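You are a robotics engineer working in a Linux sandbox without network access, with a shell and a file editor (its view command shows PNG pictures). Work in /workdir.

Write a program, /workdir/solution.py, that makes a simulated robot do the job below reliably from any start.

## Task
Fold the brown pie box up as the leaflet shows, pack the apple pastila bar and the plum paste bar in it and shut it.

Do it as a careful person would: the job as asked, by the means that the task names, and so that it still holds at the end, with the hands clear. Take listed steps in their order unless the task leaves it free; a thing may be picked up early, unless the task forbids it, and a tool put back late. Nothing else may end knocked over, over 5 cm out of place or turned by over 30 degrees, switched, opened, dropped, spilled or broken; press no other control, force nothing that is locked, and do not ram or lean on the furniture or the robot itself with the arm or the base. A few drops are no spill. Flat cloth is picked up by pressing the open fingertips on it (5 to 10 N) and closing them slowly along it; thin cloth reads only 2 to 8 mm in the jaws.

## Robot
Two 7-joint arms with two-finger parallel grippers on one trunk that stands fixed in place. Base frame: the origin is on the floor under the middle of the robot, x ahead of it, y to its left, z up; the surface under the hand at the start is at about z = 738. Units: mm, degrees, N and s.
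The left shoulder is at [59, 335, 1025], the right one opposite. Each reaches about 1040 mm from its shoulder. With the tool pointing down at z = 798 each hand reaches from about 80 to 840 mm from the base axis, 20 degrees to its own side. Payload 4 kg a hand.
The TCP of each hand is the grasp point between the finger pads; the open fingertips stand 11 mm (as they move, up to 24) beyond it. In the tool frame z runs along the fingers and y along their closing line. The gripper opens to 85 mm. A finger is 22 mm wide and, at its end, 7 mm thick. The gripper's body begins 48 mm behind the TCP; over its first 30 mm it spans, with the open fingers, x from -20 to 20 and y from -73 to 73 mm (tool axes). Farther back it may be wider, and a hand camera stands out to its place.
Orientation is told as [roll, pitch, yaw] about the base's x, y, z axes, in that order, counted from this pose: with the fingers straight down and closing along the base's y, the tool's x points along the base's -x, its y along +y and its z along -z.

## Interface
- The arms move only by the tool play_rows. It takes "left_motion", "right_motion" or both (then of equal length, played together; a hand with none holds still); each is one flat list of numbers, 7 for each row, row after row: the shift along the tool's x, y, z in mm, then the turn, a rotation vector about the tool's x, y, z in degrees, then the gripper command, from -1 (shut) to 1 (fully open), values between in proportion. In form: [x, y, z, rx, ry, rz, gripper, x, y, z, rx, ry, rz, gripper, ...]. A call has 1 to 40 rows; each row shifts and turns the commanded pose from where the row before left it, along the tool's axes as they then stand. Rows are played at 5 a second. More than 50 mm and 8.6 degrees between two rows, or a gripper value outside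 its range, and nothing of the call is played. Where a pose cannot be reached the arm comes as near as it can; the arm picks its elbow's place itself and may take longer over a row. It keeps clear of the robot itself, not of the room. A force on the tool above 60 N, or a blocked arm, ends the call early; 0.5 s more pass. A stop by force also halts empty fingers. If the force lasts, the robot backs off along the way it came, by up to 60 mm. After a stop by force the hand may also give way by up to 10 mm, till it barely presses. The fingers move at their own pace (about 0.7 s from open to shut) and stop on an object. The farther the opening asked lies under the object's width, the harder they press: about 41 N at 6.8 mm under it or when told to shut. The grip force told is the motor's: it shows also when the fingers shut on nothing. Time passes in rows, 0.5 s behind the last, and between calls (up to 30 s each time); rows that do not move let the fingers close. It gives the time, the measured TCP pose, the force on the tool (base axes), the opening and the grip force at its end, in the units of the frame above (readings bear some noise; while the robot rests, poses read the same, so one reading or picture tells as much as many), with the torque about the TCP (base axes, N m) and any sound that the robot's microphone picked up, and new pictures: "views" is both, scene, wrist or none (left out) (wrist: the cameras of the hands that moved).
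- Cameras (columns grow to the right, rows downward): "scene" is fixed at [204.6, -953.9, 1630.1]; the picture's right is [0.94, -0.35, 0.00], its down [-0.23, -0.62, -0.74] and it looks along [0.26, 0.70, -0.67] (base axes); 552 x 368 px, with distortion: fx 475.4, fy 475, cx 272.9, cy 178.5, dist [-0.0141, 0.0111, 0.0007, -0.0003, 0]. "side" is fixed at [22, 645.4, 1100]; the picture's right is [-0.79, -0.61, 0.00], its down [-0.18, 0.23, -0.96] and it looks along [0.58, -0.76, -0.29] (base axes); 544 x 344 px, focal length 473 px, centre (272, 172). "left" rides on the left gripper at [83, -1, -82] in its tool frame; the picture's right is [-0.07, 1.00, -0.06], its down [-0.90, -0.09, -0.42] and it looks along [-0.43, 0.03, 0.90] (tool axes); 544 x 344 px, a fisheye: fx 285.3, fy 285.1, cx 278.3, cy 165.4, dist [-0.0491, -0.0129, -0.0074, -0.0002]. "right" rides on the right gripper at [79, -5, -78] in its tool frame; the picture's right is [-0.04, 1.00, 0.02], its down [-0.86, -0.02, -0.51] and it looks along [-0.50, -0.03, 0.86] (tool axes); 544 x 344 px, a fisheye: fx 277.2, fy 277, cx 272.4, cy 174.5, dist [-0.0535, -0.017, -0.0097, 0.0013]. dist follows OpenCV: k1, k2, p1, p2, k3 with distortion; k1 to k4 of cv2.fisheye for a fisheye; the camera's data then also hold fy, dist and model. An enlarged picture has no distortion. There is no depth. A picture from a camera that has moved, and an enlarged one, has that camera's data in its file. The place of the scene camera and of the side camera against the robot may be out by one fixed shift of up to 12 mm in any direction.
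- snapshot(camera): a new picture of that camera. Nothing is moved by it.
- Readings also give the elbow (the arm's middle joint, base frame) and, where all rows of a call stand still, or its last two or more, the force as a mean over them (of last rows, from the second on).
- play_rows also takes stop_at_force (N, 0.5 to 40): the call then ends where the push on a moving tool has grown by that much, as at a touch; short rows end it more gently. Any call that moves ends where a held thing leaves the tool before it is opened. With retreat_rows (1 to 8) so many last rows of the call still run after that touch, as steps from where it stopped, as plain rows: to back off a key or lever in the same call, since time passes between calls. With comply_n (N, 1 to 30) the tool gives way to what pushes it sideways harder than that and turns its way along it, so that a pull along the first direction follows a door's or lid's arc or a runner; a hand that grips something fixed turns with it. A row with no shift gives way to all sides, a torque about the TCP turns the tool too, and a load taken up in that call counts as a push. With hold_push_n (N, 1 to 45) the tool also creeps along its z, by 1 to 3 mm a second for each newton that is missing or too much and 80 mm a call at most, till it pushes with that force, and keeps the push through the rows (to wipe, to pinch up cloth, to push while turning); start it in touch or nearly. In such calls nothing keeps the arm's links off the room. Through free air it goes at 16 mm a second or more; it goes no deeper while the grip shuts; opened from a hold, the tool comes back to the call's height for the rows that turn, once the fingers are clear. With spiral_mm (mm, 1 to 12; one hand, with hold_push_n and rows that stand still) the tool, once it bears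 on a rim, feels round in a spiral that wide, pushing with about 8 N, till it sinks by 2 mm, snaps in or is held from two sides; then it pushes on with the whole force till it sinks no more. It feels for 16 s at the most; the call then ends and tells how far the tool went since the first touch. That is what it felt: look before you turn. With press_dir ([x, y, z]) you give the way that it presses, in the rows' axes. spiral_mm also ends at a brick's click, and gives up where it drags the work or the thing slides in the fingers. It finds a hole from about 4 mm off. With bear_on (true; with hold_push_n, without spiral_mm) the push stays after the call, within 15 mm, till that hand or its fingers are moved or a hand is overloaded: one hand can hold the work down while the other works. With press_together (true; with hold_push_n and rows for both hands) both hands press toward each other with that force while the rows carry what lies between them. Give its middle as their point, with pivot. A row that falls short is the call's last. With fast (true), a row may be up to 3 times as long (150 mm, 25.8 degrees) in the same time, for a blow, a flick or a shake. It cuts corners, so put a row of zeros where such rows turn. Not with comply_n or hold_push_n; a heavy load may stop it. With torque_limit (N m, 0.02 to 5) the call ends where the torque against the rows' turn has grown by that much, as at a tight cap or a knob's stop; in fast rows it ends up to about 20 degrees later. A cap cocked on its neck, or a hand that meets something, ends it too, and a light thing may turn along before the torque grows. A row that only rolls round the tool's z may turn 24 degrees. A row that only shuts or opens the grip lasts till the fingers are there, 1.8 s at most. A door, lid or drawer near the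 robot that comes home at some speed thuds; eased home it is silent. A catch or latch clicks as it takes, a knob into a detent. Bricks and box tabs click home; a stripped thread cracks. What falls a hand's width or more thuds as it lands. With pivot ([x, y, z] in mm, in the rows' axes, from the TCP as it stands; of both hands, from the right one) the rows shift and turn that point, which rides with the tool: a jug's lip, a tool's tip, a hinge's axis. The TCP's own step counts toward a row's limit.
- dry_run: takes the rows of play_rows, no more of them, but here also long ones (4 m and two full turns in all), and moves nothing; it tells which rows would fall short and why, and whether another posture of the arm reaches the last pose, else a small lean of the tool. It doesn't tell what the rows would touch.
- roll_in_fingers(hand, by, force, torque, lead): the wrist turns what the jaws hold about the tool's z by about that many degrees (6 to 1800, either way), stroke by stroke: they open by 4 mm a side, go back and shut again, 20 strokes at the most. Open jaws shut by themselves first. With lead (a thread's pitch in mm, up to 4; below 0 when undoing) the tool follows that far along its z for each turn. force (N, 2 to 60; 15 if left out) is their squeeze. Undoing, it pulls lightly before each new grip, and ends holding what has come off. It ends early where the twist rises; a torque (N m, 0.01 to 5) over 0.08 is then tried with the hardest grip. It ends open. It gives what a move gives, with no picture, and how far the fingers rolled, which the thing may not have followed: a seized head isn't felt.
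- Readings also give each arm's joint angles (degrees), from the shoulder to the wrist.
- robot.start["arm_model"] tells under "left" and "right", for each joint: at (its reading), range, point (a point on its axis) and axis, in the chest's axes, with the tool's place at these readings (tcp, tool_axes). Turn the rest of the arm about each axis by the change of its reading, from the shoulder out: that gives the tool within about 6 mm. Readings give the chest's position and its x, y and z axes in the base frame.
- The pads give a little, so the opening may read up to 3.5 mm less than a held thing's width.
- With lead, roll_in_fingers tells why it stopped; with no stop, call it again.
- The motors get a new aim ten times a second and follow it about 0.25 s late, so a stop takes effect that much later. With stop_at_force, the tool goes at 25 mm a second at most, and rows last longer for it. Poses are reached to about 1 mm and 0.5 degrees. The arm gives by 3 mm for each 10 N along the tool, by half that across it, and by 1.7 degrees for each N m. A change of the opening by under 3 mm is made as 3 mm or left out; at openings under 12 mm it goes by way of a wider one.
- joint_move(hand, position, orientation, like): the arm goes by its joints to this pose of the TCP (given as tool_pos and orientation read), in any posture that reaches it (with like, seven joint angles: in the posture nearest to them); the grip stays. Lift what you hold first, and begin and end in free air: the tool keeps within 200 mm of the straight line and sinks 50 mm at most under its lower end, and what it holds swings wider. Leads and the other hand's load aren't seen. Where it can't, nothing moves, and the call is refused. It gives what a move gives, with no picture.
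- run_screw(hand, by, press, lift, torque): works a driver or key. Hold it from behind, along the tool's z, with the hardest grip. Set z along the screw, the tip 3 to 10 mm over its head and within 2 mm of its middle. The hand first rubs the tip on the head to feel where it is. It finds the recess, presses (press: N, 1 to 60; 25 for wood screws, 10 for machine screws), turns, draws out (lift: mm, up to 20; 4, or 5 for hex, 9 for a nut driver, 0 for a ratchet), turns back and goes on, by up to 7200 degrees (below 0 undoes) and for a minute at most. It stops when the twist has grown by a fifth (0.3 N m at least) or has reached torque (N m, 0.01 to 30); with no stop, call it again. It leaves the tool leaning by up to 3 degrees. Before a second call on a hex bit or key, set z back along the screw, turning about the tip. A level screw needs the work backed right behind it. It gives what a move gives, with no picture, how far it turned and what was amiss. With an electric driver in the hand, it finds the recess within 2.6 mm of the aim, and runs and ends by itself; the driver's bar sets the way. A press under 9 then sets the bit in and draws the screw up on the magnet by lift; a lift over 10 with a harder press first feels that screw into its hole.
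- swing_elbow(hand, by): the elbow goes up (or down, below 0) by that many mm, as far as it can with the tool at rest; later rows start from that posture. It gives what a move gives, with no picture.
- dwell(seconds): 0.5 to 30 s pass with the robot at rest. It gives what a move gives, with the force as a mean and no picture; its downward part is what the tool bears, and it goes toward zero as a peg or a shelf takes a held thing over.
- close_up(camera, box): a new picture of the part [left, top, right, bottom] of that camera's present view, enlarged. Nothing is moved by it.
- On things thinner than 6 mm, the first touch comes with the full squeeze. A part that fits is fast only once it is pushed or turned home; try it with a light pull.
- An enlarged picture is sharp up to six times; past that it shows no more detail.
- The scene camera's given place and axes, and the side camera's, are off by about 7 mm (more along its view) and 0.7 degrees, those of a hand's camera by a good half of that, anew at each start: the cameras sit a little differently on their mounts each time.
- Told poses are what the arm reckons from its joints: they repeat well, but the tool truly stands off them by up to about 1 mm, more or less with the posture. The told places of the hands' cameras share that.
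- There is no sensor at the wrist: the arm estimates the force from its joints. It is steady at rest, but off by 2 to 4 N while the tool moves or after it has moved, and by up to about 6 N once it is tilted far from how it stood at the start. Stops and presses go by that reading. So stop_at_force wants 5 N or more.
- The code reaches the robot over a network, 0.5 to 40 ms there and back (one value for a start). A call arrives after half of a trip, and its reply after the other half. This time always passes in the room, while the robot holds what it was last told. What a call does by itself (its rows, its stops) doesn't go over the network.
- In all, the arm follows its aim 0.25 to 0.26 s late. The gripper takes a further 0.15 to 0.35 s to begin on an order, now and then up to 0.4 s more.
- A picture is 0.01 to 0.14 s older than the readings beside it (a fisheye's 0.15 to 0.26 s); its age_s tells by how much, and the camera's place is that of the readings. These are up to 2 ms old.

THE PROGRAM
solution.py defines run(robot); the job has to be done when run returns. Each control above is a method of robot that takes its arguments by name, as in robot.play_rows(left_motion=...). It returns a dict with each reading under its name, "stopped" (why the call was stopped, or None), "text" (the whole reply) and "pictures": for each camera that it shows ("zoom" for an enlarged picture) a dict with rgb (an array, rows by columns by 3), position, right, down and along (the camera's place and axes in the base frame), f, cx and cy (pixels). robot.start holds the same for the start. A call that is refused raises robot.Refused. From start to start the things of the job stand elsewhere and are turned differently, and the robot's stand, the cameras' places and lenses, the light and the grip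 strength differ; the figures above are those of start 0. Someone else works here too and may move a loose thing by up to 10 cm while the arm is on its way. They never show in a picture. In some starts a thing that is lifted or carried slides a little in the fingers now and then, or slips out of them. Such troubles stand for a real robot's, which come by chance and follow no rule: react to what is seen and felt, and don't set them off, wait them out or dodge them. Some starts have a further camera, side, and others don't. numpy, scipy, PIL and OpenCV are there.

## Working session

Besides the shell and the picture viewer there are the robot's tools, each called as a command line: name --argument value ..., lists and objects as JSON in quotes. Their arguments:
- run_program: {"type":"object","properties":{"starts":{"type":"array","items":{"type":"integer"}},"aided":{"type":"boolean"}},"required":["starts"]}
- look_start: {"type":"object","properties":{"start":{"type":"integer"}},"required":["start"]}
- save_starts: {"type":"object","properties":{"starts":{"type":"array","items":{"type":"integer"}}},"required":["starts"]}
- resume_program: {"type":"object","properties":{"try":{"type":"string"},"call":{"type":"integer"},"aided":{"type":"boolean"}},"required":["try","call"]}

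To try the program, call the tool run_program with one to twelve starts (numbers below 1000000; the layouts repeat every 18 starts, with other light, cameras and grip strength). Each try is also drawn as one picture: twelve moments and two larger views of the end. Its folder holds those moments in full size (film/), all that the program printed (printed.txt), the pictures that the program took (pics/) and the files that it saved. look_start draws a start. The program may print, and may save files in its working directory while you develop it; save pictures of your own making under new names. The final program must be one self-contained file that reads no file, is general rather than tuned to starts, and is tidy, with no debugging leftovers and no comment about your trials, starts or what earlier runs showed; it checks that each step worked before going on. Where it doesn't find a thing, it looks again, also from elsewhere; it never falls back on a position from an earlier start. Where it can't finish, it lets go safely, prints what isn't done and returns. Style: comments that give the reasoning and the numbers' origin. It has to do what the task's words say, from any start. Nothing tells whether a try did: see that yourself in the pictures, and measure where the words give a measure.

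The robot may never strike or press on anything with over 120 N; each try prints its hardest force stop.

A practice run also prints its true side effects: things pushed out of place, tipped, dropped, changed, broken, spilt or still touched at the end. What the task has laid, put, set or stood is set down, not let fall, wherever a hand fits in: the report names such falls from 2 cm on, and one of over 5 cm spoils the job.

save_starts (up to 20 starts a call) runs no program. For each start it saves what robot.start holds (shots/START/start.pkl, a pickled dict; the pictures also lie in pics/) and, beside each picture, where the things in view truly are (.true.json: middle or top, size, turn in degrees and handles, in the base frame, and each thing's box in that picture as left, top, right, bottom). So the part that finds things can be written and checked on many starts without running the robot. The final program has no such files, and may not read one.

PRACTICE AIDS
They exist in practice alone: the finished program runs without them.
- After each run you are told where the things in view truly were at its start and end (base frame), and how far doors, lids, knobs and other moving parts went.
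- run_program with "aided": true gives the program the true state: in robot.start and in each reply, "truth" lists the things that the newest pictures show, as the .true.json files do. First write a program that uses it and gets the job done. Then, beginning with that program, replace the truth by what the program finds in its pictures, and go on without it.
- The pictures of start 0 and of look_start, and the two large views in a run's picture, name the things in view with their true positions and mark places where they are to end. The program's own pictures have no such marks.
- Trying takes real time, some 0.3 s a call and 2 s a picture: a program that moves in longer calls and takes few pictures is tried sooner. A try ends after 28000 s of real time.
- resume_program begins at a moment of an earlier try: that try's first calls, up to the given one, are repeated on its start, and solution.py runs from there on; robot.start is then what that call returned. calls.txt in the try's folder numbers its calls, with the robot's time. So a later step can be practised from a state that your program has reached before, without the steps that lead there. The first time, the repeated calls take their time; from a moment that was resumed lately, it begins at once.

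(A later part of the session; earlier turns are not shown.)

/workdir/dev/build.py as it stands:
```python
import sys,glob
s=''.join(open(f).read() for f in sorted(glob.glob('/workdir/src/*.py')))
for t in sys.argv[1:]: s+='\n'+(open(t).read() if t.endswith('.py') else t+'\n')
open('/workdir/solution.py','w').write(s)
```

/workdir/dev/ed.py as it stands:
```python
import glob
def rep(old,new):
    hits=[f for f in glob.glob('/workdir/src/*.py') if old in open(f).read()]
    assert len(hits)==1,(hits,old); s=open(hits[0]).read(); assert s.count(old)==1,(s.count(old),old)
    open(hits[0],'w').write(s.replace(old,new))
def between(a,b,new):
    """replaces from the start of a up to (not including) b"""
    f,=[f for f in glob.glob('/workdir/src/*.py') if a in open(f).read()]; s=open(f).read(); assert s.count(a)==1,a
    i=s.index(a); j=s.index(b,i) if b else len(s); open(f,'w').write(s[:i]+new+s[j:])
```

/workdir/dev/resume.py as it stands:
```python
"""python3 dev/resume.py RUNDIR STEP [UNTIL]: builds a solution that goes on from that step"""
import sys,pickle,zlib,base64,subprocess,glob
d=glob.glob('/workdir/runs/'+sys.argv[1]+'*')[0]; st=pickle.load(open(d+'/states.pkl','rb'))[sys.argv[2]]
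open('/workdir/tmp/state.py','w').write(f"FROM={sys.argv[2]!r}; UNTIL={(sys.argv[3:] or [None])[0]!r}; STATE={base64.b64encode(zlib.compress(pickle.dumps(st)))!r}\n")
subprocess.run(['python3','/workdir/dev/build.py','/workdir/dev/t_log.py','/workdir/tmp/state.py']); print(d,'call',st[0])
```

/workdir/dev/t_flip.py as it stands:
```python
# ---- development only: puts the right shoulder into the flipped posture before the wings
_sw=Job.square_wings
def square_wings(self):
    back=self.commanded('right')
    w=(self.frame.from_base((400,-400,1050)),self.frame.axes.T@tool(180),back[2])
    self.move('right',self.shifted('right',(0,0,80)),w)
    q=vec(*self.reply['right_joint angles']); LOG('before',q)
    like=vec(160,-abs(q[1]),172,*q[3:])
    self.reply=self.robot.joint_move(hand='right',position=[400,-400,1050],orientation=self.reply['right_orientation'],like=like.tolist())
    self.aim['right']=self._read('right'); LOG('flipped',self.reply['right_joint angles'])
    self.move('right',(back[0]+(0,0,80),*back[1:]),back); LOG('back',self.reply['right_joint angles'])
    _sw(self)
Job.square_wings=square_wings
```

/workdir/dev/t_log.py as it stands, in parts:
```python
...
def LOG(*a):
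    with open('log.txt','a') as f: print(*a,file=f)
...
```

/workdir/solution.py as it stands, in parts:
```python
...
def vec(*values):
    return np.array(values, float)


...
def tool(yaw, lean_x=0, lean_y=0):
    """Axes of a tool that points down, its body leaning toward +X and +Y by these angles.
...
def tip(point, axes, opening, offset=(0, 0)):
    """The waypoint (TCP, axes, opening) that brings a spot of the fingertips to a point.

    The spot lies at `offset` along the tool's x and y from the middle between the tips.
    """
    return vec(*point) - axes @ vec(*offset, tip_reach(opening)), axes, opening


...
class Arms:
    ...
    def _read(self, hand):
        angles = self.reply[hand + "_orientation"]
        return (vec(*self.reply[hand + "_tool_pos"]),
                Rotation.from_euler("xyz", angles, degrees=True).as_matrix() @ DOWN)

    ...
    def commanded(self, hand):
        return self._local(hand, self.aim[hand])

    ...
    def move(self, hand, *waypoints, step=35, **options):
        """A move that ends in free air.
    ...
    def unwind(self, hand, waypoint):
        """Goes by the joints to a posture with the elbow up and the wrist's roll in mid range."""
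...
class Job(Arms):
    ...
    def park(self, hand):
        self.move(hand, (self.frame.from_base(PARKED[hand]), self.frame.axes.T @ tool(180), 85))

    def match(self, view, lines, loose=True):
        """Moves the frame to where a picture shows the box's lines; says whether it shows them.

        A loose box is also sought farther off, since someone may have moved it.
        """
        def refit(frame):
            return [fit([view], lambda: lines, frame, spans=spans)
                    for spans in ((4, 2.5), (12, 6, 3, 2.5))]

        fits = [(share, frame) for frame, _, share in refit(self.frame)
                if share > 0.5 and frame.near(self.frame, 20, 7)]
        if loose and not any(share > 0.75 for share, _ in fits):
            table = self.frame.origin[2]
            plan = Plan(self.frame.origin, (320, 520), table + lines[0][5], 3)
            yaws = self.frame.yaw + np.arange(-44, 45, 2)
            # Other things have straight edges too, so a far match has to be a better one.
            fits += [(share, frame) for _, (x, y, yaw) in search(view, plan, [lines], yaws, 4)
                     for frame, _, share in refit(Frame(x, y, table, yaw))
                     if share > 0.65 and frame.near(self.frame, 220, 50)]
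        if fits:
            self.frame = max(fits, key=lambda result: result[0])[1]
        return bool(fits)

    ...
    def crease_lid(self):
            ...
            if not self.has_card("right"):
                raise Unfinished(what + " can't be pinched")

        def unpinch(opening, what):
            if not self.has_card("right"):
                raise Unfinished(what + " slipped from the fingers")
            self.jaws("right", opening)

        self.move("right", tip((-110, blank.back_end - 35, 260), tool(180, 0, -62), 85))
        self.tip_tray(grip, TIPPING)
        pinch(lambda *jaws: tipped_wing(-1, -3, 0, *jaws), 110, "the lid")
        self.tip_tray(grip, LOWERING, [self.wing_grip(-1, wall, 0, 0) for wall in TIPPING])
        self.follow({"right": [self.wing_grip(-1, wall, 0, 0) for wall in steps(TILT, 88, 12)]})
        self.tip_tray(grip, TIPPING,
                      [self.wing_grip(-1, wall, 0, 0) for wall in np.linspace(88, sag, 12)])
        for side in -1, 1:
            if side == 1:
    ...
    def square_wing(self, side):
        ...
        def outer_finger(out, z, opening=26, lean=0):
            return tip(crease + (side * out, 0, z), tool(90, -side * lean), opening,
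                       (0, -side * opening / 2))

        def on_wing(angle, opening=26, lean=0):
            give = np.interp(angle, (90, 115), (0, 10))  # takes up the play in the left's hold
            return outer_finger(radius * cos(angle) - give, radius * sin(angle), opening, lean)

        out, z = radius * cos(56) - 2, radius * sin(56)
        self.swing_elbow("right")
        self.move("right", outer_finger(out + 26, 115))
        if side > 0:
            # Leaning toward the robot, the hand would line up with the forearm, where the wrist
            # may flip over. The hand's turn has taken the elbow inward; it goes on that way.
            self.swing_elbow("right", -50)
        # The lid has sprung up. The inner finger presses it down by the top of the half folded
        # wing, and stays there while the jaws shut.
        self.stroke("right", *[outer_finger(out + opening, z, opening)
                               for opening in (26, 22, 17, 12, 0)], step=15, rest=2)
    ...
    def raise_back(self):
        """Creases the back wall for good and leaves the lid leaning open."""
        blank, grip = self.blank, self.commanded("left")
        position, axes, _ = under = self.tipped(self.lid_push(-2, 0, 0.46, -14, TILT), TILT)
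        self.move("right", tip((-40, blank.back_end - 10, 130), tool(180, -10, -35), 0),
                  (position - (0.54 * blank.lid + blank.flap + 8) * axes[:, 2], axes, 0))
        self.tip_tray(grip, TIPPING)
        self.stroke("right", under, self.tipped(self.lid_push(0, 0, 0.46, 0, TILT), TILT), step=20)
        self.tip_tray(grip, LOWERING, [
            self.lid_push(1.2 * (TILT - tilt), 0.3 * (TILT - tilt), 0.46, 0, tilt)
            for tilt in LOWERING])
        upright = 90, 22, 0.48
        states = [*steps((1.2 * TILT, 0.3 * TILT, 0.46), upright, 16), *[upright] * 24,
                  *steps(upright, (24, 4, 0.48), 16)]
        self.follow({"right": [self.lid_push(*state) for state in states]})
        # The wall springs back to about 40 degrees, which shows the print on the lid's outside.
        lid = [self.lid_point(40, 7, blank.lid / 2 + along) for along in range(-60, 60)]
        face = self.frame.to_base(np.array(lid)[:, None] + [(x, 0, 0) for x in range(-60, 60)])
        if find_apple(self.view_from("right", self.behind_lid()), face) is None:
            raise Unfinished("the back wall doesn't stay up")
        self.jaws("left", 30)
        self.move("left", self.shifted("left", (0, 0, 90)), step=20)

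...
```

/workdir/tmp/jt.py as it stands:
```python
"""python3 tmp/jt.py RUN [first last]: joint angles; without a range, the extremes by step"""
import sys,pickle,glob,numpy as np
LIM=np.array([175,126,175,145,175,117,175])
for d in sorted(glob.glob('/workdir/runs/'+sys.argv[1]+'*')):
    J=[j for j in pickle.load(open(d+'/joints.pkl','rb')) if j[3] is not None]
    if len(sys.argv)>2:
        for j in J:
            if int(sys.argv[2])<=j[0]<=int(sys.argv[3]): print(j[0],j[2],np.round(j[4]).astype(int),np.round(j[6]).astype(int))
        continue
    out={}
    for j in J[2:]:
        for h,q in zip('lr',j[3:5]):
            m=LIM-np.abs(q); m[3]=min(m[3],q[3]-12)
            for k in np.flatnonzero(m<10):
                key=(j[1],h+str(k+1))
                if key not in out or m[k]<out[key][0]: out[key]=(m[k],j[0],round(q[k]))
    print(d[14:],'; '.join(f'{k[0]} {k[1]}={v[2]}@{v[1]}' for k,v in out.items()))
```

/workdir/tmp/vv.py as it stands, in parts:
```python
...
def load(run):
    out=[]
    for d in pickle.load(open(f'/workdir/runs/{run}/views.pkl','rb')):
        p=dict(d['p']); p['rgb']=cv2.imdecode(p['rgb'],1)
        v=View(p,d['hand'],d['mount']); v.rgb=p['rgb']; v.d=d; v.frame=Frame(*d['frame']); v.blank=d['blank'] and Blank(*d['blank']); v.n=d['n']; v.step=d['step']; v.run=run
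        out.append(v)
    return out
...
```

```bash
cd /workdir && python3 - <<'E'
import pickle,glob,numpy as np,collections
mx=collections.defaultdict(list); n=0
for f in sorted(glob.glob('runs/*/joints.pkl')):
    run=int(f.split('/')[1].split('_')[0])
    if run<90 or run==111: continue
    n+=1
    for j in pickle.load(open(f,'rb')):
        if j[3] is None or j[0]<=2: continue
        for h,q in zip('lr',j[3:5]):
            mx[(j[1],h)].append((abs(q[0])+abs(q[2]),q[1],f.split('/')[1],j[0]))
print(n,'runs')
for k,v in mx.items():
    a=max(v); b=min(v,key=lambda t:t[1])
    print(k,'max|j1|+|j3| %.0f (%s@%d)'%(a[0],a[2],a[3]),' min j2 %.0f (%s@%d)'%(b[1],b[2],b[3]))
E
sed -n 1300,1474p solution.py
```

```text
6 runs
('survey', 'l') max|j1|+|j3| 107 (110_start913326@15)  min j2 12 (102_start131@3)
('survey', 'r') max|j1|+|j3| 106 (102_start134@4)  min j2 -8 (110_start913326@6)
('place_blank', 'l') max|j1|+|j3| 119 (102_start131@34)  min j2 15 (102_start134@16)
('place_blank', 'r') max|j1|+|j3| 86 (110_start913326@22)  min j2 -5 (110_start913326@27)
('fold_sides', 'l') max|j1|+|j3| 73 (110_start913326@47)  min j2 57 (102_start131@44)
('fold_sides', 'r') max|j1|+|j3| 53 (102_start134@34)  min j2 -4 (110_start913326@35)
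('fold_ears', 'l') max|j1|+|j3| 74 (110_start913326@72)  min j2 45 (102_start131@86)
('fold_ears', 'r') max|j1|+|j3| 118 (110_start913326@63)  min j2 -4 (110_start913326@76)
('raise_front', 'l') max|j1|+|j3| 69 (110_start913326@107)  min j2 40 (102_start131@109)
('raise_front', 'r') max|j1|+|j3| 26 (102_start131@119)  min j2 30 (110_start913326@91)
('roll_inner_wall', 'l') max|j1|+|j3| 68 (102_start131@125)  min j2 34 (102_start131@124)
('roll_inner_wall', 'r') max|j1|+|j3| 26 (102_start131@131)  min j2 40 (110_start913326@111)
('lock_tabs', 'l') max|j1|+|j3| 66 (110_start913326@132)  min j2 51 (110_start913326@130)
('lock_tabs', 'r') max|j1|+|j3| 42 (102_start131@145)  min j2 27 (110_start913326@121)
('place_tray', 'l') max|j1|+|j3| 57 (110_start913326@134)  min j2 50 (105_start131@163)
('place_tray', 'r') max|j1|+|j3| 38 (110_start913326@134)  min j2 4 (110_start913326@134)
('crease_lid', 'l') max|j1|+|j3| 57 (110_start913326@135)  min j2 47 (105_start131@172)
('crease_lid', 'r') max|j1|+|j3| 113 (105_start131@166)  min j2 -11 (110_start913326@145)
('square_wings', 'l') max|j1|+|j3| 57 (110_start913326@165)  min j2 50 (105_start131@193)
('square_wings', 'r') max|j1|+|j3| 136 (102_start134@173)  min j2 4 (110_start913326@178)
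('raise_back', 'l') max|j1|+|j3| 56 (104_start134@187)  min j2 43 (104_start134@187)
('raise_back', 'r') max|j1|+|j3| 230 (102_start134@174)  min j2 45 (104_start134@183)
('pack_apple_bar', 'l') max|j1|+|j3| 74 (105_start131@219)  min j2 19 (105_start131@219)
('pack_apple_bar', 'r') max|j1|+|j3| 110 (105_start131@237)  min j2 89 (105_start131@218)
('pack_plum_bar', 'l') max|j1|+|j3| 60 (105_start131@243)  min j2 18 (105_start131@243)
('pack_plum_bar', 'r') max|j1|+|j3| 110 (105_start131@259)  min j2 89 (105_start131@242)
('shut', 'l') max|j1|+|j3| 124 (105_start131@280)  min j2 22 (105_start131@280)
('shut', 'r') max|j1|+|j3| 110 (105_start131@264)  min j2 14 (105_start131@276)
    # ------------------------------------------------------------------------ the bars

    def sight(self, name, view):
        """The Bar of that name, if the picture shows it.

        Of its two ways round, that one is taken whose X points away from the left shoulder.
        """
        clues = view, BARS[name], self.frame.origin[2]
        bar = find_label(*clues) or find_wrapper(*clues)
        if bar is None:
            return None
        out = bar.origin - SHOULDER["left"]
        middle = (np.degrees(np.arctan2(out[1], out[0])) * 3 + self.frame.yaw) / 4
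        return Bar(bar.origin, (bar.yaw - middle + 90) % 180 + middle - 90, bar.up, bar.width)

    def seek(self, name, bar=None):
        """Looks round for a bar, unless it has been sighted, and then at it from close by."""
        board = self.frame.from_base(self.board)
        eyes = [board + (*shift, 380)
                for shift in ((0, 0), (150, 0), (-130, 0), (0, 200), (0, -150))]
        for eye in eyes + [vec(20, 60, 330)] + eyes[:1]:
            bar = bar or self.sight(name, self.look("left", eye, tool(180, -24)))
            if bar:
                eye = self.frame.from_base(bar.to_base((0, 0, 110) + UPRIGHT @ EYE))
                bar = self.sight(name, self.look("left", eye, bar.axes @ UPRIGHT))
            if bar:
                return bar
        raise Unfinished(f"the {name} can't be found")

    def leans(self, bar):
        """How far the left hand must lean along a bar, and at need across it, to get at it."""
        x, y, _ = self.frame.from_base(bar.origin) - (0, self.blank.front - 3, 0)
        if abs(x) < self.blank.side + 20 and abs(y) < 62:  # the knuckles would meet the front wall
            return -12, 18 * np.sign(y * cos(bar.yaw - self.frame.yaw))
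        shoulder = bar.from_base(SHOULDER["left"])
        for along, across in (12, 0), (22, 0), (22, 3), (22, 6), (25, 10), (28, 15):
            leans = -along, across * np.sign(shoulder[1])
            if np.linalg.norm((0, 0, 70) - WRIST * tool(180, *leans)[:, 2] - shoulder) < 718:
                break
        return leans

    def astride(self, place, leans, rise, opening):
        """The jaws across a bar whose top is at `place`, their tips `rise` over it."""
        axes = about_z(place.yaw - self.frame.yaw) @ tool(180, *leans)
        point = self.frame.from_base(place.origin) + (0, 0, rise)
        return tip(point, axes, BAR_WIDTH)[0], axes, opening

    def grip_gently(self, width):
        """Closes on a bar with about 2 N, twice what holds it; gives that opening, or None.

        Jaws that are stopped over a millimetre short of their aim squeeze with 20 N, which
        dents the paste. They make no change under 3 mm, so each step starts from wider.
        """
        for opening in np.arange(width + 1, width - 4, -0.25):
            self.follow({"left": [self.shifted("left", opening=width + 6.2)] * 4
                         + [self.shifted("left", opening=opening)] * 6})
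            if self.grip("left") >= 1.8:
                return opening
        return None

    def holds_bar(self):
        """The grip's reading scatters by 0.3 N, so a low one is taken several times."""
        forces = [self.grip("left")]
        while np.mean(forces) < 1.4 and len(forces) < 5:
            self.stroke("left", self.commanded("left"))
            forces.append(self.grip("left"))
        return np.mean(forces) > 0.7

    def level_bar(self, bar):
        """Draws a fallen bar that leans on something downhill, till it lies flat."""
        def at(way, rise):
            place = bar.moved(y=way * np.sign(bar.up @ bar.axes[:, 1]))
            return self.astride(place, self.leans(bar), rise, bar.width + 20)

        self.move("left", at(-4, 60), at(-4, 15))
        if self.lower("left", at(-4, -11)):
            self.lower("left", at(38, -11))
        self.move("left", self.shifted("left", (0, 0, 60)), step=15)

    def pick_bar(self, name, bar, leans):
        """Grips a bar if it still lies there; gives the opening that holds it, or None."""
        def at(rise, play):
            return self.astride(place, leans, rise, bar.width + play)

        place = bar
        place = self.sight(name, self.view_from("left", at(70, 12), at(25, 12)))
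        if not (place and place.near(bar, 8, 4)):
            return None
        # Only the thin fingertips fit beside the other bar with room to spare. They centre
        # the bar before the fingers go deeper.
        if not self.lower("left", at(-4.5, 12)):
            return None
        if leans[1]:
            # Jaws that lean across the bar meet only its edges. They swing upright while
            # they draw it to where they can stand so.
            self.lower("left", at(-11, 8))
            place = place.moved(y=np.clip(WRIST * sin(leans[1]), -40, 40))
            leans = leans[0], 0
            self.stroke("left", at(-11, 8), step=4)
        self.jaws("left", bar.width + 3)
        self.lower("left", at(-14, 3))
        return self.grip_gently(bar.width)

    def lay_bar(self, bar, lean, opening, y):
        """Carries the gripped bar low over the front wall; says whether it was set down."""
        def at(y, z):
            """The bar across the tray's middle line, with its underside at the height z."""
            return self.astride(self.frame.moved(y=y, z=z + bar.height), (lean, 0), -14, opening)

        def raised(z):
            return vec(*start[:2], at(0, z)[0][2]), axes, opening

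        start, axes, _ = self.commanded("left")
        before_wall, low, high = self.blank.front + 50, 40, self.blank.height + 14
        if start[1] > before_wall + 20:
            way = [raised(low), at(before_wall, low), at(before_wall - 15, high)]
        else:
            way = [raised(high)]
        view = self.view_from("left", *way, at(y, high), step=20)
        if not self.holds_bar():
            return False
        if fit([view], self.blank.rim, self.frame, spans=(4, 2.5))[2] < 0.45:
            self.locate_tray()  # it has been moved
            self.move("left", at(y, high), step=20)
        # The bar may have slid down in the jaws, and then meets the floor early.
        self.stroke("left", at(y, 19), step=12)
        self.lower("left", at(y, 3.5), 5)
        return self.holds_bar()

    def lies_well(self, bar, y):
        """Whether a bar lies level across the tray, from Y = y on, and out of the wings' way."""
        spot = self.frame.from_base(bar.origin)
        return (abs(spot[0]) < max(4, self.blank.wing_crease - 7 - BAR_LENGTH / 2)
                and y - 7 < spot[1] < self.blank.front and abs(spot[2] - 3 - bar.height) < 9
                and abs(sin(bar.yaw - self.frame.yaw)) < sin(7) and bar.up[2] > cos(12))

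    def pack(self, name, y):
        """Lays a bar across the tray at Y = y. One that slips out is sought and taken anew."""
        self.locate_tray()
        bar = None
        for _ in range(8):
            bar = self.seek(name, bar)
            if abs(bar.up @ bar.axes[:, 1]) > sin(12):
                self.level_bar(bar)
                continue
            leans = self.leans(bar)
            opening = self.pick_bar(name, bar, leans)
            self.carrying = opening is not None
            slipped = self.carrying and not self.lay_bar(bar, leans[0], opening, y)
            self.carrying = False
            self.jaws("left", max(bar.width + 4, self.opening["left"]))
            self.move("left", self.within_reach("left", self.shifted("left", (0, 0, 70))), step=15)
            bar = self.sight(name, self.locate_tray())
            if bar and not slipped and self.lies_well(bar, y):
                return
        raise Unfinished(f"the {name} can't be laid in the box")

    def pack_apple_bar(self):
        """The knuckles don't fit next to the front wall, so this bar is pushed there."""
        front = self.blank.front
        self.pack("apple pastila bar", front - 72)

        def behind_bar(y, z):
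            return tip((0, y - BAR_WIDTH / 2, z), tool(270, -8), 40, (11, 0))

        self.move("left", behind_bar(front - 81, 90))
        self.stroke("left", behind_bar(front - 81, 12), step=15)
        self.stroke("left", behind_bar(front - 38, 12), behind_bar(front - 46, 12), step=4)
        self.move("left", behind_bar(front - 46, 100), step=20)

    def pack_plum_bar(self):
        front = self.blank.front
        self.pack("plum paste bar", min(front - 100, -20))

    # ------------------------------------------------------------------------ shutting
```

```bash
cd /workdir && python3 tmp/jt.py 102_start134 165 180; python3 - <<'E'
import pickle,glob,collections
c=collections.Counter()
for f in sorted(glob.glob('runs/*/joints.pkl')):
    for j in pickle.load(open(f,'rb')):
        c[(j[3] is None,j[4] is None, j[2] if j[3] is None or j[4] is None else '')]+=1
print(c)
E
sed -n 815,1120p solution.py
```

```text
165 square_wing+27 [ -37   43  -43   91 -148  -59   61] [ 282 -504 1337]
166 square_wing+16 [ -49   25  -50  124 -152  -43   56] [ 169 -465 1408]
167 square_wing+17 [ -35   36  -34  128 -136  -28   42] [ 255 -474 1369]
168 square_wing+21 [ -34   58  -40   89 -152  -74   62] [ 352 -531 1252]
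169 square_wing+22 [ -33   59  -39   87 -152  -75   62] [ 358 -532 1243]
170 square_wing+23 [ -34   44  -34  115 -137  -35   46] [ 298 -498 1328]
171 square_wing+25 [ -36   37  -36  124 -137  -32   44] [ 260 -484 1362]
172 square_wing+27 [ -46   28  -48  119 -151  -46   56] [ 188 -473 1399]
173 look_down+2 [ -63   27  -73  127 -126  -39  120] [ 134 -500 1403]
174 raise_back+4 [ -73  126 -157  102 -104 -116  175] [ 143 -661  778]
Counter({(False, False, ''): 691})
    def survey(self):
        """Finds the blank, its sizes, the table's height and the room around it."""
        self.unwind("left", (vec(*PARKED["left"]), tool(180), 85))
        self.unwind("right", (vec(440, -300, 1100), tool(180), 85))
        for eye in (550, -220, 1280), (540, -30, 1280), (500, -400, 1280), (640, -200, 1230):
            views = [self.look("right", eye, tool(180, -24))]
            frame, sizes, share = find_blank(views[0], 738)
            if share > 0.5:
                break
        else:
            raise Unfinished("the flat box can't be found")
        # Pictures with the cameras turned different ways tell how they sit on their mounts.
        self.frame = frame
        views += [self.look("right", (0, -50, 330), tool(270, 0, -15)),
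                  self.look("right", (0, 0, 330), tool(100, 0, 15)),
                  self.look("right", (0, -60, 390), frame.axes @ tool(180, -17))]
        self.park("right")
        views += [self.look("left", (0, 120, 330), tool(260)),
                  self.look("left", (0, 60, 300), frame.axes @ tool(180, -20)),
                  self.look("left", (0, 70, 230), tool(110, -8, 22))]
        self.park("left")
        self.move("right", tip((0, 0, 200), tool(180), 0), tip((0, 0, 35), tool(180), 0))
        frame = frame.moved(z=self.feel("right", 60) - 3)
        self.move("right", self.shifted("right", (0, 0, 80)))
        frame, sizes, _ = fit(views[3:4], blank_lines, frame, sizes, (14, 8, 4))
        frame, sizes, share = fit(views, blank_lines, frame, sizes, (14, 10, 6, 4, 2.5, 2.5), True)
        if share < 0.6:
            raise Unfinished("the pictures of the flat box don't agree")
        self.frame, self.blank = frame, Blank(*sizes)
        self.table = Table(views, frame, self.blank)
        self.board = frame.origin + (30, 370, 0)  # where the search for the bars begins

    # ------------------------------------------------------------------------ the tray

    def place_blank(self):
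        """Slides the blank to where both hands can work round it, and pins it there."""
        blank, outer = self.blank, self.blank.side + self.blank.height + 15
        spots = rim_spots(blank.footprint(0), 12, -25)
        # The fingers that lift the walls come down on the table beside them.
        fingers = [(outer, -22, 28, 0), (-outer, -22, 28, 8), (0, blank.front_end + 15, 28, 8)]
        wrists = [("right", blank.side + 55, blank.front + 35, 410), ("right", outer, -22, 433),
                  ("right", -outer, -22, 333), ("left", -70, blank.front, 400),
                  ("left", 20, blank.front_end + 145, 365)]
        goal = self.table.best_place(self.frame, spots + fingers, wrists, (540, -210, -12))
        for slack in 1, 1, 1, 2, 3, 4:
            self.locate("right", blank.lines("front", "sides", "lid"), (10, -60, 340))
            if self.frame.near(goal, 10 * slack, 3.5 * slack):
                self.park("right")
                if self.pin_with_left((0, blank.front - 33)):
                    return
                self.park("left")
                continue
            self.slide_blank(self.table.way(self.frame, goal, spots))
        raise Unfinished("the flat box can't be slid into reach")

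    def slide_blank(self, way):
        """Rubber holds card better than the table does, so two fingers take the blank along."""
        def finger(hand, z):
            """Each hand leans toward its shoulder, and so stands on a corner of its fingertips."""
            y = SIGN[hand] * self.blank.front + (20 if hand == "left" else -130)
            lean = way[len(way) // 2].from_base(SHOULDER[hand])[:2] - (0, y)
            axes = tool(180, *lean * (22 if hand == "left" else 12) / np.linalg.norm(lean))
            return tip((0, y, z + abs(axes[2, :2]) @ (8, 5)), axes, 0)

        for hand in "right", "left":
            self.move(hand, finger(hand, 90), finger(hand, 8))
        # These depths bend each arm as far as about 10 N do.
        pressed = {"left": finger("left", -4), "right": finger("right", -1)}
        self.follow({hand: self.route(hand, [pressed[hand]], 3)
                     + [self.carried(pressed[hand], frame) for frame in way] for hand in HANDS})
        self.frame = way[-1]
        self.follow({hand: self.route(hand, [finger(hand, 90)], 10) for hand in HANDS})
        self.park("left")

    def carried(self, waypoint, frame):
        """Where a hand that holds the box must go to bring the box to `frame`."""
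        position, axes, opening = waypoint
        return (self.frame.from_base(frame.to_base(position)),
                about_z(frame.yaw - self.frame.yaw) @ axes, opening)

    def pin_with_left(self, spot):
        """Pins the card, leaning out of the right hand's way; lets go if it isn't on the spot."""
        self.hold("left", spot, tool(180, 0, 30))
        self.locate_lid()
        if np.linalg.norm(self.tip_at("left")[:2] - spot) < 14 and self.force("left")[2] > 25:
            return True
        self.release("left")
        return False

    def lift_edge(self, hand, crease, outward, length, axes, angle):
        """Starts a flat panel's crease; says whether the panel came along.

        The shut fingers stand on the table and push on the panel's cut edge, toward the crease.
        Friction then carries the edge up with them as they swing about the crease.
        """
        crease, outward = vec(*crease), vec(*outward)
        back = (0, -7 * np.sign(outward @ axes[:, 1]))

        def at(out, z):
            return tip(crease + outward * out + (0, 0, z), axes, 0, back)

        def reached():
            point = self.tip_at(hand, back) - crease
            return point @ outward, point[2]

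        self.move(hand, self.within_reach(hand, at(length + 9, 100)), at(length + 9, 9))
        self.stroke(hand, at(length + 9, -2), step=3, rest=1)
        table = reached()[1]
        self.stroke(hand, at(length - 8, table - 2), step=3, rest=1)
        radius = reached()[0]
        # The crease resists with up to 7 N and rubber holds 0.7 of the push, so the aim goes
        # deeper into the edge as the crease tightens: the arm's give turns that into 13 N.
        # The swing is slow, since a crease yields with time.
        self.follow({hand: [at(length - np.interp(a, (3, 18), (8, 16)) + radius * (cos(a) - 1),
                               table + radius * sin(a)) for a in np.linspace(0, angle, 80)]})
        held_back = (self.measured(hand)[0] - self.commanded(hand)[0]) @ outward
        self.move(hand, at(length + 14, table + 22), step=6)
        return held_back > 3

    def fold_side(self, side):
        """Folds a side wall (-1 the near one) right over, so that it springs back to upright."""
        height, axes = self.blank.height, tool(90)
        crease = vec(side * self.blank.side, self.blank.front - 105, 0)

        def at(out, z):
            return tip(crease + (side * out, 0, z), axes, 0, (0, 7 * side))

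        def behind(*angles):
            return [at((height - 12) * cos(a) + 1.5 * sin(a),
                       (height - 12) * sin(a) + 1.5 * (1 - cos(a))) for a in angles]

        above = self.within_reach("right", at(height + 14, 100))
        for _ in range(6):
            lifted = self.lift_edge("right", crease, (side, 0, 0), height, axes, 36)
            self.move("right", above)
            self.locate_lid()  # the push shifts the blank by a few millimetres
            if lifted:
                break
        else:
            raise Unfinished("a side wall can't be lifted")
        # The edge now stands clear of the table, and the step on a finger's back takes it higher.
        self.move("right", above, at(height + 14, 22))
        self.stroke("right", at(height + 6, 2), at(height - 6, 2),
                    *[at(height * cos(a) - 5, height * sin(a) - 7) for a in range(10, 61, 5)])
        self.stroke("right", at(height + 9, 20), at(height + 9, 3), at(height - 2, 3),
                    at(0.69 * height, 0.34 * height), at(0.38 * height, 0.59 * height),
                    at(6, height - 16), *behind(*range(100, 151, 10)))
        # From 140 degrees on the ears bear on the table and bend back, which takes force.
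        self.follow({"right": behind(154, 158, 162, 165, *[168] * 9)}, hold_push_n=30)
        folded = self.tip_at("right")[2] > 8
        self.move("right", *behind(160, 140, 120, 100, 80), at(25, 100), step=10)
        if not folded:
            raise Unfinished("a side wall slipped from the finger")
        self.locate_lid()

    def fold_ear(self, side, end):
        """Pinches an ear of an upright side wall (end 1 is the front) and turns it inward."""
        height, way = self.blank.height, side * end
        up = vec(side * sin(4), 0, cos(4))
        foot = vec(side * self.blank.side, end * self.blank.ear_crease, 1.5)

        def at(angle, z, opening):
            swing = turn(up, way * angle)
            return tip(foot + up * z + swing @ (0, 40 * end, 0),
                       swing @ tool(180 - 90 * way, 4 * side), opening)

        low, high = height - 28, height + 30
        # Folding the side wall has left the ear bent outward by 20 to 40 degrees.
        for first in -26, -50, 5:
            self.move("right", at(first, high, 60))
            self.stroke("right", at(first, low, 60), step=15)
            self.follow({"right": [at(first, low, opening) for opening in (40, 24, 12, 0, 0, 0)]})
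            if self.has_card("right"):
                break
            self.stroke("right", at(first, low, 30), at(first, high, 30), step=15)
        else:
            raise Unfinished("an ear can't be pinched")
        angles = [*steps(first, 150, 25), *[150] * 26, *steps(150, 90, 8)]
        self.follow({"right": [at(angle, low, 0) for angle in angles]})
        held = self.has_card("right")
        self.jaws("right", 28)
        self.move("right", at(90, high, 28), step=15)
        if not held:
            raise Unfinished("an ear slipped from the fingers")

    def fold_sides(self):
        for side in -1, 1:
            self.fold_side(side)

    def fold_ears(self):
        for side in 1, -1:
            self.fold_ear(side, -1)
        # The front ears swing through the place where the left hand holds the floor.
        self.release("left")
        for _ in range(3):
            self.locate_lid()
            if self.pin_with_left((20, self.blank.front_end - 20)):
                break
        else:
            raise Unfinished("the box can't be held down")
        for side in -1, 1:
            self.fold_ear(side, 1)

    def raise_front(self):
        """Creases the top of the front wall, and then its foot, while the right hand holds."""
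        front, height = self.blank.front, self.blank.height
        self.hold("right", (0, 52 - front), tool(90, 0, -27))
        self.release("left")
        crease, lines = vec(0, front + height + 3.5, 0), self.blank.lines("front")

        def pad(out, z, axes=tool(180, -12, 10), opening=70):
            return tip(crease + (0, out, z), axes, opening, (0, -opening / 2))

        def pinch(angle, opening):
            top = height * forward(angle) + 7 * forward(45 + angle / 2)  # the top is 7 mm wide
            return tip(top + (0, front, 0.62 * height), UPRIGHT, opening)

        for _ in range(4):
            self.match(self.look_down("left", (20, front + height + 20, 230)), lines, loose=False)
            self.lift_edge("left", crease, (0, 1, 0), height + 0.5, UPRIGHT, 45)
            # The outer finger's pad scoops the inner wall up till it stands between the jaws.
            self.move("left", pad(height + 10, 30))
            self.stroke("left", pad(height + 10, 1.5), step=10)
            self.stroke("left", *[pad((height - 3) * cos(a), 1.5 + (height - 1) * (sin(a) - sin(8)))
                                  for a in range(8, 60, 5)],
                        pad(14, 0.72 * height), pad(4, 0.72 * height), step=5)
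            closing = [pad(4, 0.72 * height, UPRIGHT, opening) for opening in range(66, 0, -9)]
            self.stroke("left", *closing, pinch(0, 0), step=20, rest=3)
            if self.has_card("left"):
                break
            self.stroke("left", pinch(0, 40), self.shifted("left", (0, 0, 70), 40), step=15)
        else:
            raise Unfinished("the inner wall can't be lifted and pinched")
        self.stroke("left", *[pinch(angle, 0) for angle in range(5, 61, 5)], rest=20)
        self.stroke("left", *[pinch(angle, 0) for angle in range(55, 34, -5)])
        self.jaws("left", 50)
        self.move("left", self.shifted("left", (0, 10, 55)), step=15)

    def roll_inner_wall(self):
        """Rolls the inner wall over the front ears; ends with all three layers pinched."""
        height = self.blank.height
        # The hand works toward the near end of the wall, to leave the far end to the other one.
        foot = vec(42 - self.blank.side, self.blank.front, 0)

        def inner_finger(point, lean, opening):
            return tip(foot + point, tool(180, -20, lean), opening, (0, opening / 2))

        def rolled(wall, roll, lean):
            """The inner finger bears on the inner wall; late on, the outer one backs the front."""
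            point = ((0, 0, 3.5) + height * forward(wall) + 7 * forward(wall + roll / 2)
                     + (height - 16) * forward(wall + roll) + 1.5 * forward(wall + roll - 90))
            span = (point @ forward(wall + 90) + 2.5) / cos(lean + wall - 90)
            return inner_finger(point, lean, span if roll > 110 else 70)

        self.move("left", inner_finger((0, 1.9 * height, 2.2 * height), 10, 70),
                  inner_finger((0, 1.9 * height, 1.2 * height), 10, 70), step=15)
        self.stroke("left", *[rolled(*state) for state in (
            (45, 35, 10), (70, 50, 15), (78, 80, 25), (80, 105, 25), (82, 120, 22), (85, 135, 14),
            (88, 150, 6), (90, 158, 0))], step=4)
        # The tabs now scrape over the floor. They jam unless the finger pushes close to them
        # and lifts a little as it does.
        self.stroke("left", *[inner_finger(vec(0, -26, z), 0, 34) for z in (24, height - 41)],
                    step=3, rest=2)
        for opening, rise in (20, 0), (13, 1), (8, 1), (0, 1), (0, 3), (0, 6), (0, 9):
            point = foot + (0, min(2 - opening / 2, -3.5), self.tip_at("left")[2] + rise)
            self.stroke("left", tip(point, tool(180, -20), opening), rest=3)
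            if self.width("left") < 11:
                break
        if not 8 < self.width("left") < 11:  # three layers of card
            raise Unfinished("the inner wall doesn't lie against the ears")

    def lock_tabs(self):
        """The left hand keeps the tabs over their slots while the right one presses them home."""
        blank = self.blank

        def over_wall(y, rise, axes):
            return tip((blank.side - 22, y, blank.height + rise), axes, 0, (1, -7))

        # The right hand leans clear of the left one's camera: along the wall as far as its
        # reach allows, since fingertips that slope across the wall may slide off it.
        for axes in tool(90, 24, -16), tool(90, 16, -23), tool(90, 8, -30):
            if np.linalg.norm(self.span("right", over_wall(blank.front - 8, 25, axes))) < 700:
                break
        aside = over_wall(blank.front - 50, 50, tool(90, 8, -30))
        self.stroke("left", self.measured("left"))
        self.release("right", 90)
        for force in 34, 45, 45, 45:
            self.jaws("left", 0)
            # The wall's inner edge stands highest, so the middle of a fingertip comes on that.
            self.move("right", aside, over_wall(self.tip_at("left")[1] - 4, 12, axes))
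            self.press("right", force, 12)
            if self.tip_at("right")[2] > blank.height - 3:
                self.jaws("left", 14)  # the pinch may hold the inner wall up by friction
                self.press("right", force, 8)
            self.release("right", blank.height + 22 - self.tip_at("right")[2])
            if self.heard.count("click") >= 2:
                break
        else:
            raise Unfinished("the inner wall's tabs haven't clicked home")
        # From here on the left hand holds the tray, with its tips half way down the wall.
        self.jaws("left", 14)
        self.move("left", self.shifted("left", (0, 0, 29 - self.tip_at("left")[2])), step=6)
        self.jaws("left", 0)
        self.move("right", aside, over_wall(blank.front - 125, 60, aside[1]))

    # ------------------------------------------------------------------------ the lid
```

```bash
cd /workdir && mkdir -p tmp/src_106 && cp src/*.py tmp/src_106/ && PYTHONPATH=dev python3 - <<'E'
from ed import *
rep('''    def match(self, view, lines, loose=True):
''','''    def travel(self, hand, waypoint):
        """A long move, well above the work, that ends with the shoulder the right way round.

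        The shoulder may flip over where the upper arm passes the vertical. Its second joint then
        reads below zero, and the third is left too near its end for the work.
        """
        self.move(hand, waypoint)
        if self.reply[hand + "_joint angles"][1] < 0:
            self.park(hand)
            self.unwind(hand, self.commanded(hand))
            self.move(hand, waypoint)

    def match(self, view, lines, loose=True):
''')
rep('''self.move("right", tip((-110, blank.back_end - 35, 260), tool(180, 0, -62), 85))''',
    '''self.travel("right", tip((-110, blank.back_end - 35, 260), tool(180, 0, -62), 85))''')
rep('''self.move("right", outer_finger(out + 26, 115))''','''self.travel("right", outer_finger(out + 26, 115))''')
rep('''        self.move("right", tip((-40, blank.back_end - 10, 130), tool(180, -10, -35), 0),
                  (position - (0.54 * blank.lid + blank.flap + 8) * axes[:, 2], axes, 0))
''','''        self.travel("right", tip((-40, blank.back_end - 10, 130), tool(180, -10, -35), 0))
        self.move("right", (position - (0.54 * blank.lid + blank.flap + 8) * axes[:, 2], axes, 0))
''')
E
cat >> dev/t_flip.py <<'E'
def _flipped(step):
    def f(self):
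        q=vec(*self.reply['right_joint angles']); LOG('before',q)
        self.reply=self.robot.joint_move(hand='right',position=self.reply['right_tool_pos'],orientation=self.reply['right_orientation'],like=[140,-abs(q[1]),140,*map(float,q[3:])])
        self.aim['right']=self._read('right'); LOG('flipped',self.reply['right_joint angles'])
        step(self)
    return f
Job.crease_lid=_flipped(Job.crease_lid); Job.raise_back=_flipped(Job.raise_back)
E
python3 dev/resume.py 110_start913326 crease_lid && python3 dev/build.py dev/t_log.py tmp/state.py dev/t_flip.py && python3 -c "import ast;ast.parse(open('solution.py').read())"
```

```text
/workdir/runs/110_start913326 call 134
```

resume_program --try "110_start913326" --call 134 --aided true

```text
start 913326: the program ran to its end; ended at 816 s after 123 calls; force stops 0; side effects: none; picture: runs/112_start913326/film.png
truly, at the start (base frame, mm): brown pie box middle [443.0, -267.0, 739.0], turned 167.0 degrees; apple pastila bar middle [410.0, 18.0, 756.0], turned -79.0 degrees; brown pie box inside top [443.0, -269.0, 740.0], turned 167.0 degrees; plum paste bar middle [493.0, 55.0, 756.0], turned -77.0 degrees; brown pie box left back ear middle [521.0, -396.0, 739.0], turned to 0.0 degrees (shut 90.0, open 0.0); sweets board middle [450.0, 27.0, 743.0], turned 3.0 degrees; pie box leaflet middle [701.0, -343.0, 870.0], turned -105.0 degrees; brown pie box back wall middle [419.0, -375.0, 739.0], turned to -0.0 degrees (shut 90.0, open 0.0); brown pie box left side middle [545.0, -289.0, 739.0], turned to -0.0 degrees (shut 90.0, open 0.0); brown pie box left lid wing middle [486.0, -502.0, 739.0], turned to 0.0 degrees (shut 90.0, open 0.0); brown pie box lid middle [396.0, -478.0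, 739.0], turned to 0.0 degrees (shut 90.0, open 0.0); brown pie box inner wall middle [481.0, -99.0, 739.0], turned to -0.0 degrees (shut 90.0, open 0.0); brown pie box right back ear middle [318.0, -351.0, 739.0], turned to 0.0 degrees (shut 90.0, open 0.0); brown pie box right lid wing middle [305.0, -461.0, 739.0], turned to 0.0 degrees (shut 90.0, open 0.0); brown pie box wall top middle [474.0, -129.0, 739.0], turned to -0.0 degrees (shut 90.0, open 0.0); brown pie box right side middle [342.0, -244.0, 739.0], turned to -0.0 degrees (shut 90.0, open 0.0)
truly, at the end (base frame, mm): brown pie box middle [508.0, -215.0, 739.0], turned 156.0 degrees; apple pastila bar middle [526.0, -177.0, 751.0], turned -24.0 degrees; brown pie box inside top [507.0, -217.0, 740.0], turned 156.0 degrees; plum paste bar middle [501.0, -233.0, 751.0], turned -23.0 degrees; brown pie box back wall middle [474.0, -292.0, 766.0], turned to 87.7 degrees (shut 90.0, open 0.0); brown pie box left back ear middle [519.0, -308.0, 766.0], turned to 89.5 degrees (shut 90.0, open 0.0); brown pie box right back ear middle [432.0, -269.0, 766.0], turned to 89.5 degrees (shut 90.0, open 0.0); brown pie box lid middle [505.0, -221.0, 792.0], turned to 92.5 degrees (shut 90.0, open 0.0); pie box leaflet middle [701.0, -343.0, 870.0], turned -105.0 degrees; brown pie box left lid wing middle [571.0, -247.0, 772.0], turned to 95.2 degrees (shut 90.0, open 0.0); brown pie box left side middle [578.0, -246.0, 766.0], turned to 89.7 degrees (shut 90.0, open 0.0); brown pie box right lid wing middle [442.0, -190.0, 772.0], turned to 95.2 degrees (shut 90.0, open 0.0); brown pie box right side middle [437.0, -184.0, 766.0], turned to 89.7 degrees (shut 90.0, open 0.0); orange t-shirt middle [441.0,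 -793.0, 769.0], its own corners (two of the hem, then the upper outer ends) [[438.0, -872.0, 739.0], [436.0, -799.0, 739.0], [543.0, -753.0, 738.0], [359.0, -840.0, 738.0]], the middle of its top edge [471.0, -712.0, 742.0], 21% lying open; brown pie box wall top middle [540.0, -141.0, 793.0], turned to 90.7 degrees (shut 90.0, open 0.0); brown pie box lid flap middle [537.0, -149.0, 770.0], turned to 87.2 degrees (shut 90.0, open 0.0)
truly, parts that move: brown pie box left back ear turns from 90 (shut) to 0 (open) degrees: 0 at the start, -78.2 to 150.4 on the way, 89.5 at the end; brown pie box back wall turns from 90 (shut) to 0 (open) degrees: -0 at the start, -2.2 to 90.5 on the way, 87.7 at the end; brown pie box left side turns from 90 (shut) to 0 (open) degrees: -0 at the start, -0 to 161.1 on the way, 89.7 at the end; brown pie box left lid wing turns from 90 (shut) to 0 (open) degrees: 0 at the start, -0.1 to 172 on the way, 95.2 at the end; brown pie box lid turns from 90 (shut) to 0 (open) degrees: 0 at the start, -1.9 to 92.5 on the way, 92.5 at the end; brown pie box inner wall turns from 90 (shut) to 0 (open) degrees: -0 at the start, -0 to 126.1 on the way, 88.6 at the end; brown pie box right back ear turns from 90 (shut) to 0 (open) degrees: 0 at the start, -78.9 to 150.6 on the way, 89.5 at the end; brown pie box right lid wing turns from 90 (shut) to 0 (open) degrees: 0 at the start, 0 to 172 on the way, 95.2 at the end
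gap -2.0; ns90 fs90 nfe90 ffe90 nbe87 fbe88 fw90 wt93 iw88 nw56 fwg56 flap54; nw95 fwg95; bw40 lid7; bw88 lid92 flap87; DONE
```

```bash
cd /workdir && cp tmp/final_106.py solution.py; grep -E "^==|before|flipped|^back|travel|park|unwind" runs/112_start913326/log.txt | cut -c1-170; python3 tmp/jt.py 112 135 200
```

```text
== crease_lid
before [ 20.9   3.5  17.2 129.7  13.4  31.6 -38.1]
flipped [-2.0, 4.2, -6.9, 128.9, 16.3, 32.2, -41.4]
136 travel+6 | r p[-110 -376 261] e[0 0 1] F[-0 0 -2] g85.0/0 |
== square_wings
before [-17.4   6.   -6.1  99.4   0.7  74.3  11.2]
flipped [-3.2, 5.4, 9.5, 100.2, -0.9, 74.0, 12.9]
back [-46.1, 39.6, 18.7, 106.8, -40.8, 66.7, 66.9]
164 travel+6 | r p[101 -215 117] e[0 1 0] F[-0 0 -1] g26.9/0 |
174 travel+6 | r p[-102 -216 116] e[-0 0 -0] F[1 1 -1] g26.2/0 |
== raise_back
before [ -1.9   3.5   4.5 134.3  12.6  25.4 -27.9]
flipped [-7.5, 3.8, -0.9, 134.2, 12.7, 25.4, -27.8]
184 travel+6 | r p[-40 -351 130] e[0 1 0] F[-0 1 -1] g0.0/29 |
== pack_apple_bar
== pack_plum_bar
== shut
253 park+1 | r p[37 -270 284] e[1 1 2] F[-1 1 -2] g84.7/0 |
257 park+1 | l p[-309 515 284] e[1 -1 2] F[-1 -1 -0] g85.0/0 |
135 f+2 [ -2   4  -7 129  16  32 -41] [  90 -336 1444]
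136 travel+6 [-70  34  15 102 -32 104  74] [ 135 -557 1371]
137 crease_lid+21 [-70  34  15 102 -32 104  74] [ 136 -557 1371]
138 pinch+1 [-67  40  12 112 -37  92  78] [ 163 -582 1345]
139 pinch+2 [-59  43   7 126 -48  76  84] [ 202 -580 1332]
140 pinch+3 [-60  42   8 124 -46  78  83] [ 195 -580 1335]
141 crease_lid+23 [-62  51   8 123 -48  70  90] [ 211 -623 1287]
142 crease_lid+24 [ 27  10  20 119  -6  50 -28] [ 129 -301 1439]
143 crease_lid+25 [  5   0  34 125 -32  62  22] [  66 -336 1446]
144 crease_lid+30 [  5   1  30 122 -33  62 -38] [  72 -335 1445]
145 unpinch+3 [  5   1  30 122 -33  62 -38] [  72 -335 1445]
146 crease_lid+33 [  1  -5  33 108 -26  81 -43] [  26 -337 1444]
147 pinch+1 [-10  24  34  81 -39  89  23] [ 229 -366 1408]
148 pinch+2 [ -4  28  32  93 -44  74  27] [ 261 -352 1394]
149 pinch+3 [ -5  28  32  92 -43  76  27] [ 256 -353 1396]
150 crease_lid+30 [-10  24  21  93 -38  72  76] [ 230 -365 1408]
151 unpinch+3 [-10  24  21  93 -38  72  76] [ 230 -365 1408]
152 crease_lid+33 [-15  20  22  80 -35  88  72] [ 202 -375 1418]
153 pinch+1 [ -9  10  30  99 -32  82  22] [ 131 -348 1439]
154 pinch+2 [ -5  11  31 105 -34  75  24] [ 145 -343 1437]
155 pinch+3 [ -6  11  32 103 -34  77  24] [ 141 -344 1438]
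156 crease_lid+37 [  8  37  34 123 -19  27  14] [ 312 -300 1361]
157 crease_lid+38 [-54  44   1 112 -40  50  64] [ 229 -571 1326]
158 unpinch+3 [-54  45   1 112 -40  51  64] [ 231 -571 1324]
159 crease_lid+41 [-56  39   4 106 -34  62  60] [ 203 -551 1353]
160 square_wings+3 [-17   6  -6  99   1  74  11] [ 100 -348 1443]
161 square_wings+6 [ -3   5  10 100  -1  74  13] [ 101 -338 1444]
162 square_wings+8 [-46  40  19 107 -41  67  67] [ 243 -528 1348]
163 swing_elbow+2 [-55  39   6 106 -34  62  60] [ 208 -548 1353]
164 travel+6 [ 19  42  58  98 -40  63 -62] [ 334 -244 1332]
165 swing_elbow+2 [ 25  51  74  98 -51  72 -53] [ 363 -201 1287]
166 square_wing+22 [ 23  57  67 105 -60  63 -46] [ 391 -201 1251]
167 square_wing+26 [  34   51   68  140 -111   43    3] [ 340 -154 1285]
168 square_wing+27 [  34   52   68  142 -114   45    6] [ 342 -148 1278]
169 square_wing+28 [ 26  52  62 120 -65  51 -38] [ 368 -193 1277]
170 square_wing+30 [ 23  53  64 108 -58  59 -46] [ 377 -206 1272]
171 square_wing+32 [ 27  46  72 104 -48  67 -53] [ 337 -200 1314]
172 swing_elbow+2 [  2  30  27 103 -17  50 -82] [ 273 -327 1388]
173 swing_elbow+2 [ -7  29  13 103  -8  49 -90] [ 262 -360 1393]
174 travel+6 [  2  11  14 132  -4  37 -98] [ 142 -333 1438]
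175 square_wing+22 [ -4  26   9 137 -13  18 -90] [ 243 -349 1403]
176 square_wing+26 [-10  43   8 104  -9  60 -89] [ 342 -387 1332]
177 square_wing+27 [-11  45   8 102 -10  60 -89] [ 350 -390 1323]
178 square_wing+28 [ -8  35   8 125 -13  22 -88] [ 297 -370 1370]
179 square_wing+30 [ -5  27   9 134 -13  20 -89] [ 250 -352 1399]
180 square_wing+32 [  1  14  16 128  -6  39 -95] [ 163 -334 1433]
181 swing_elbow+2 [  1  14  15 128  -6  39 -95] [ 163 -334 1433]
182 look_down+2 [ -2   4   4 134  13  25 -28] [  86 -336 1445]
183 f+2 [ -8   4  -1 134  13  25 -28] [  87 -339 1445]
184 travel+6 [-74  28  -8 118 -34  57  67] [ 108 -524 1395]
185 raise_back+5 [-89  68 -34  90 -25  84 140] [  59 -720 1183]
186 raise_back+6 [-89  68 -34  90 -25  84 140] [  59 -720 1184]
187 raise_back+7 [-82  67 -40 108 -32  59 143] [ 110 -713 1192]
188 raise_back+8 [-78  63 -36 111 -29  49 142] [ 133 -696 1220]
189 raise_back+14 [-45  33 -34 119 -34  32 112] [ 215 -493 1380]
190 raise_back+14 [-81  77 -34 102 -27  60 148] [ 115 -736 1121]
191 raise_back+18 [-88  69 -32  88 -24  84 141] [  64 -721 1180]
192 raise_back+20 [-88  69 -32  88 -24  84 141] [  64 -721 1180]
193 raise_back+21 [-88  69 -32  88 -24  84 141] [  64 -721 1180]
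194 look_down+2 [-88  69 -32  88 -24  84 141] [  64 -721 1180]
195 seek+6 [-88  69 -32  88 -24  84 141] [  64 -721 1180]
196 seek+9 [-88  69 -32  88 -24  84 141] [  64 -721 1181]
197 pick_bar+6 [-88  69 -32  88 -24  84 141] [  64 -721 1181]
198 lower+2 [-88  69 -32  88 -24  84 141] [  64 -721 1181]
199 pick_bar+20 [-88  69 -32  88 -24  84 141] [  64 -721 1181]
200 lower+2 [-88  69 -32  88 -24  84 141] [  64 -721 1181]
```

```bash
cd /workdir && cat > dev/t_flip2.py <<'E'
# ---- development only: puts the right shoulder into the flipped posture before a step
def _flipped(step):
    def f(self):
        back=self.commanded('right'); self.park('right')
        q=vec(*self.reply['right_joint angles']); LOG('before',q)
        self.reply=self.robot.joint_move(hand='right',position=self.reply['right_tool_pos'],orientation=self.reply['right_orientation'],like=[130,-abs(q[1])-2,150,*map(float,q[3:])])
        self.aim['right']=self._read('right'); LOG('flipped',self.reply['right_joint angles'])
        self.move('right',back); LOG('back',self.reply['right_joint angles'])
        step(self)
    return f
Job.crease_lid=_flipped(Job.crease_lid); Job.raise_back=_flipped(Job.raise_back)
_sw=Job.square_wings
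def square_wings(self):
    self.aim['right']=self._read('right'); _sw(self)
Job.square_wings=square_wings
E
python3 dev/resume.py 110_start913326 square_wings && python3 dev/build.py dev/t_log.py tmp/state.py dev/t_flip2.py && python3 -c "import ast;ast.parse(open('solution.py').read())"
```

```text
/workdir/runs/110_start913326 call 158
```

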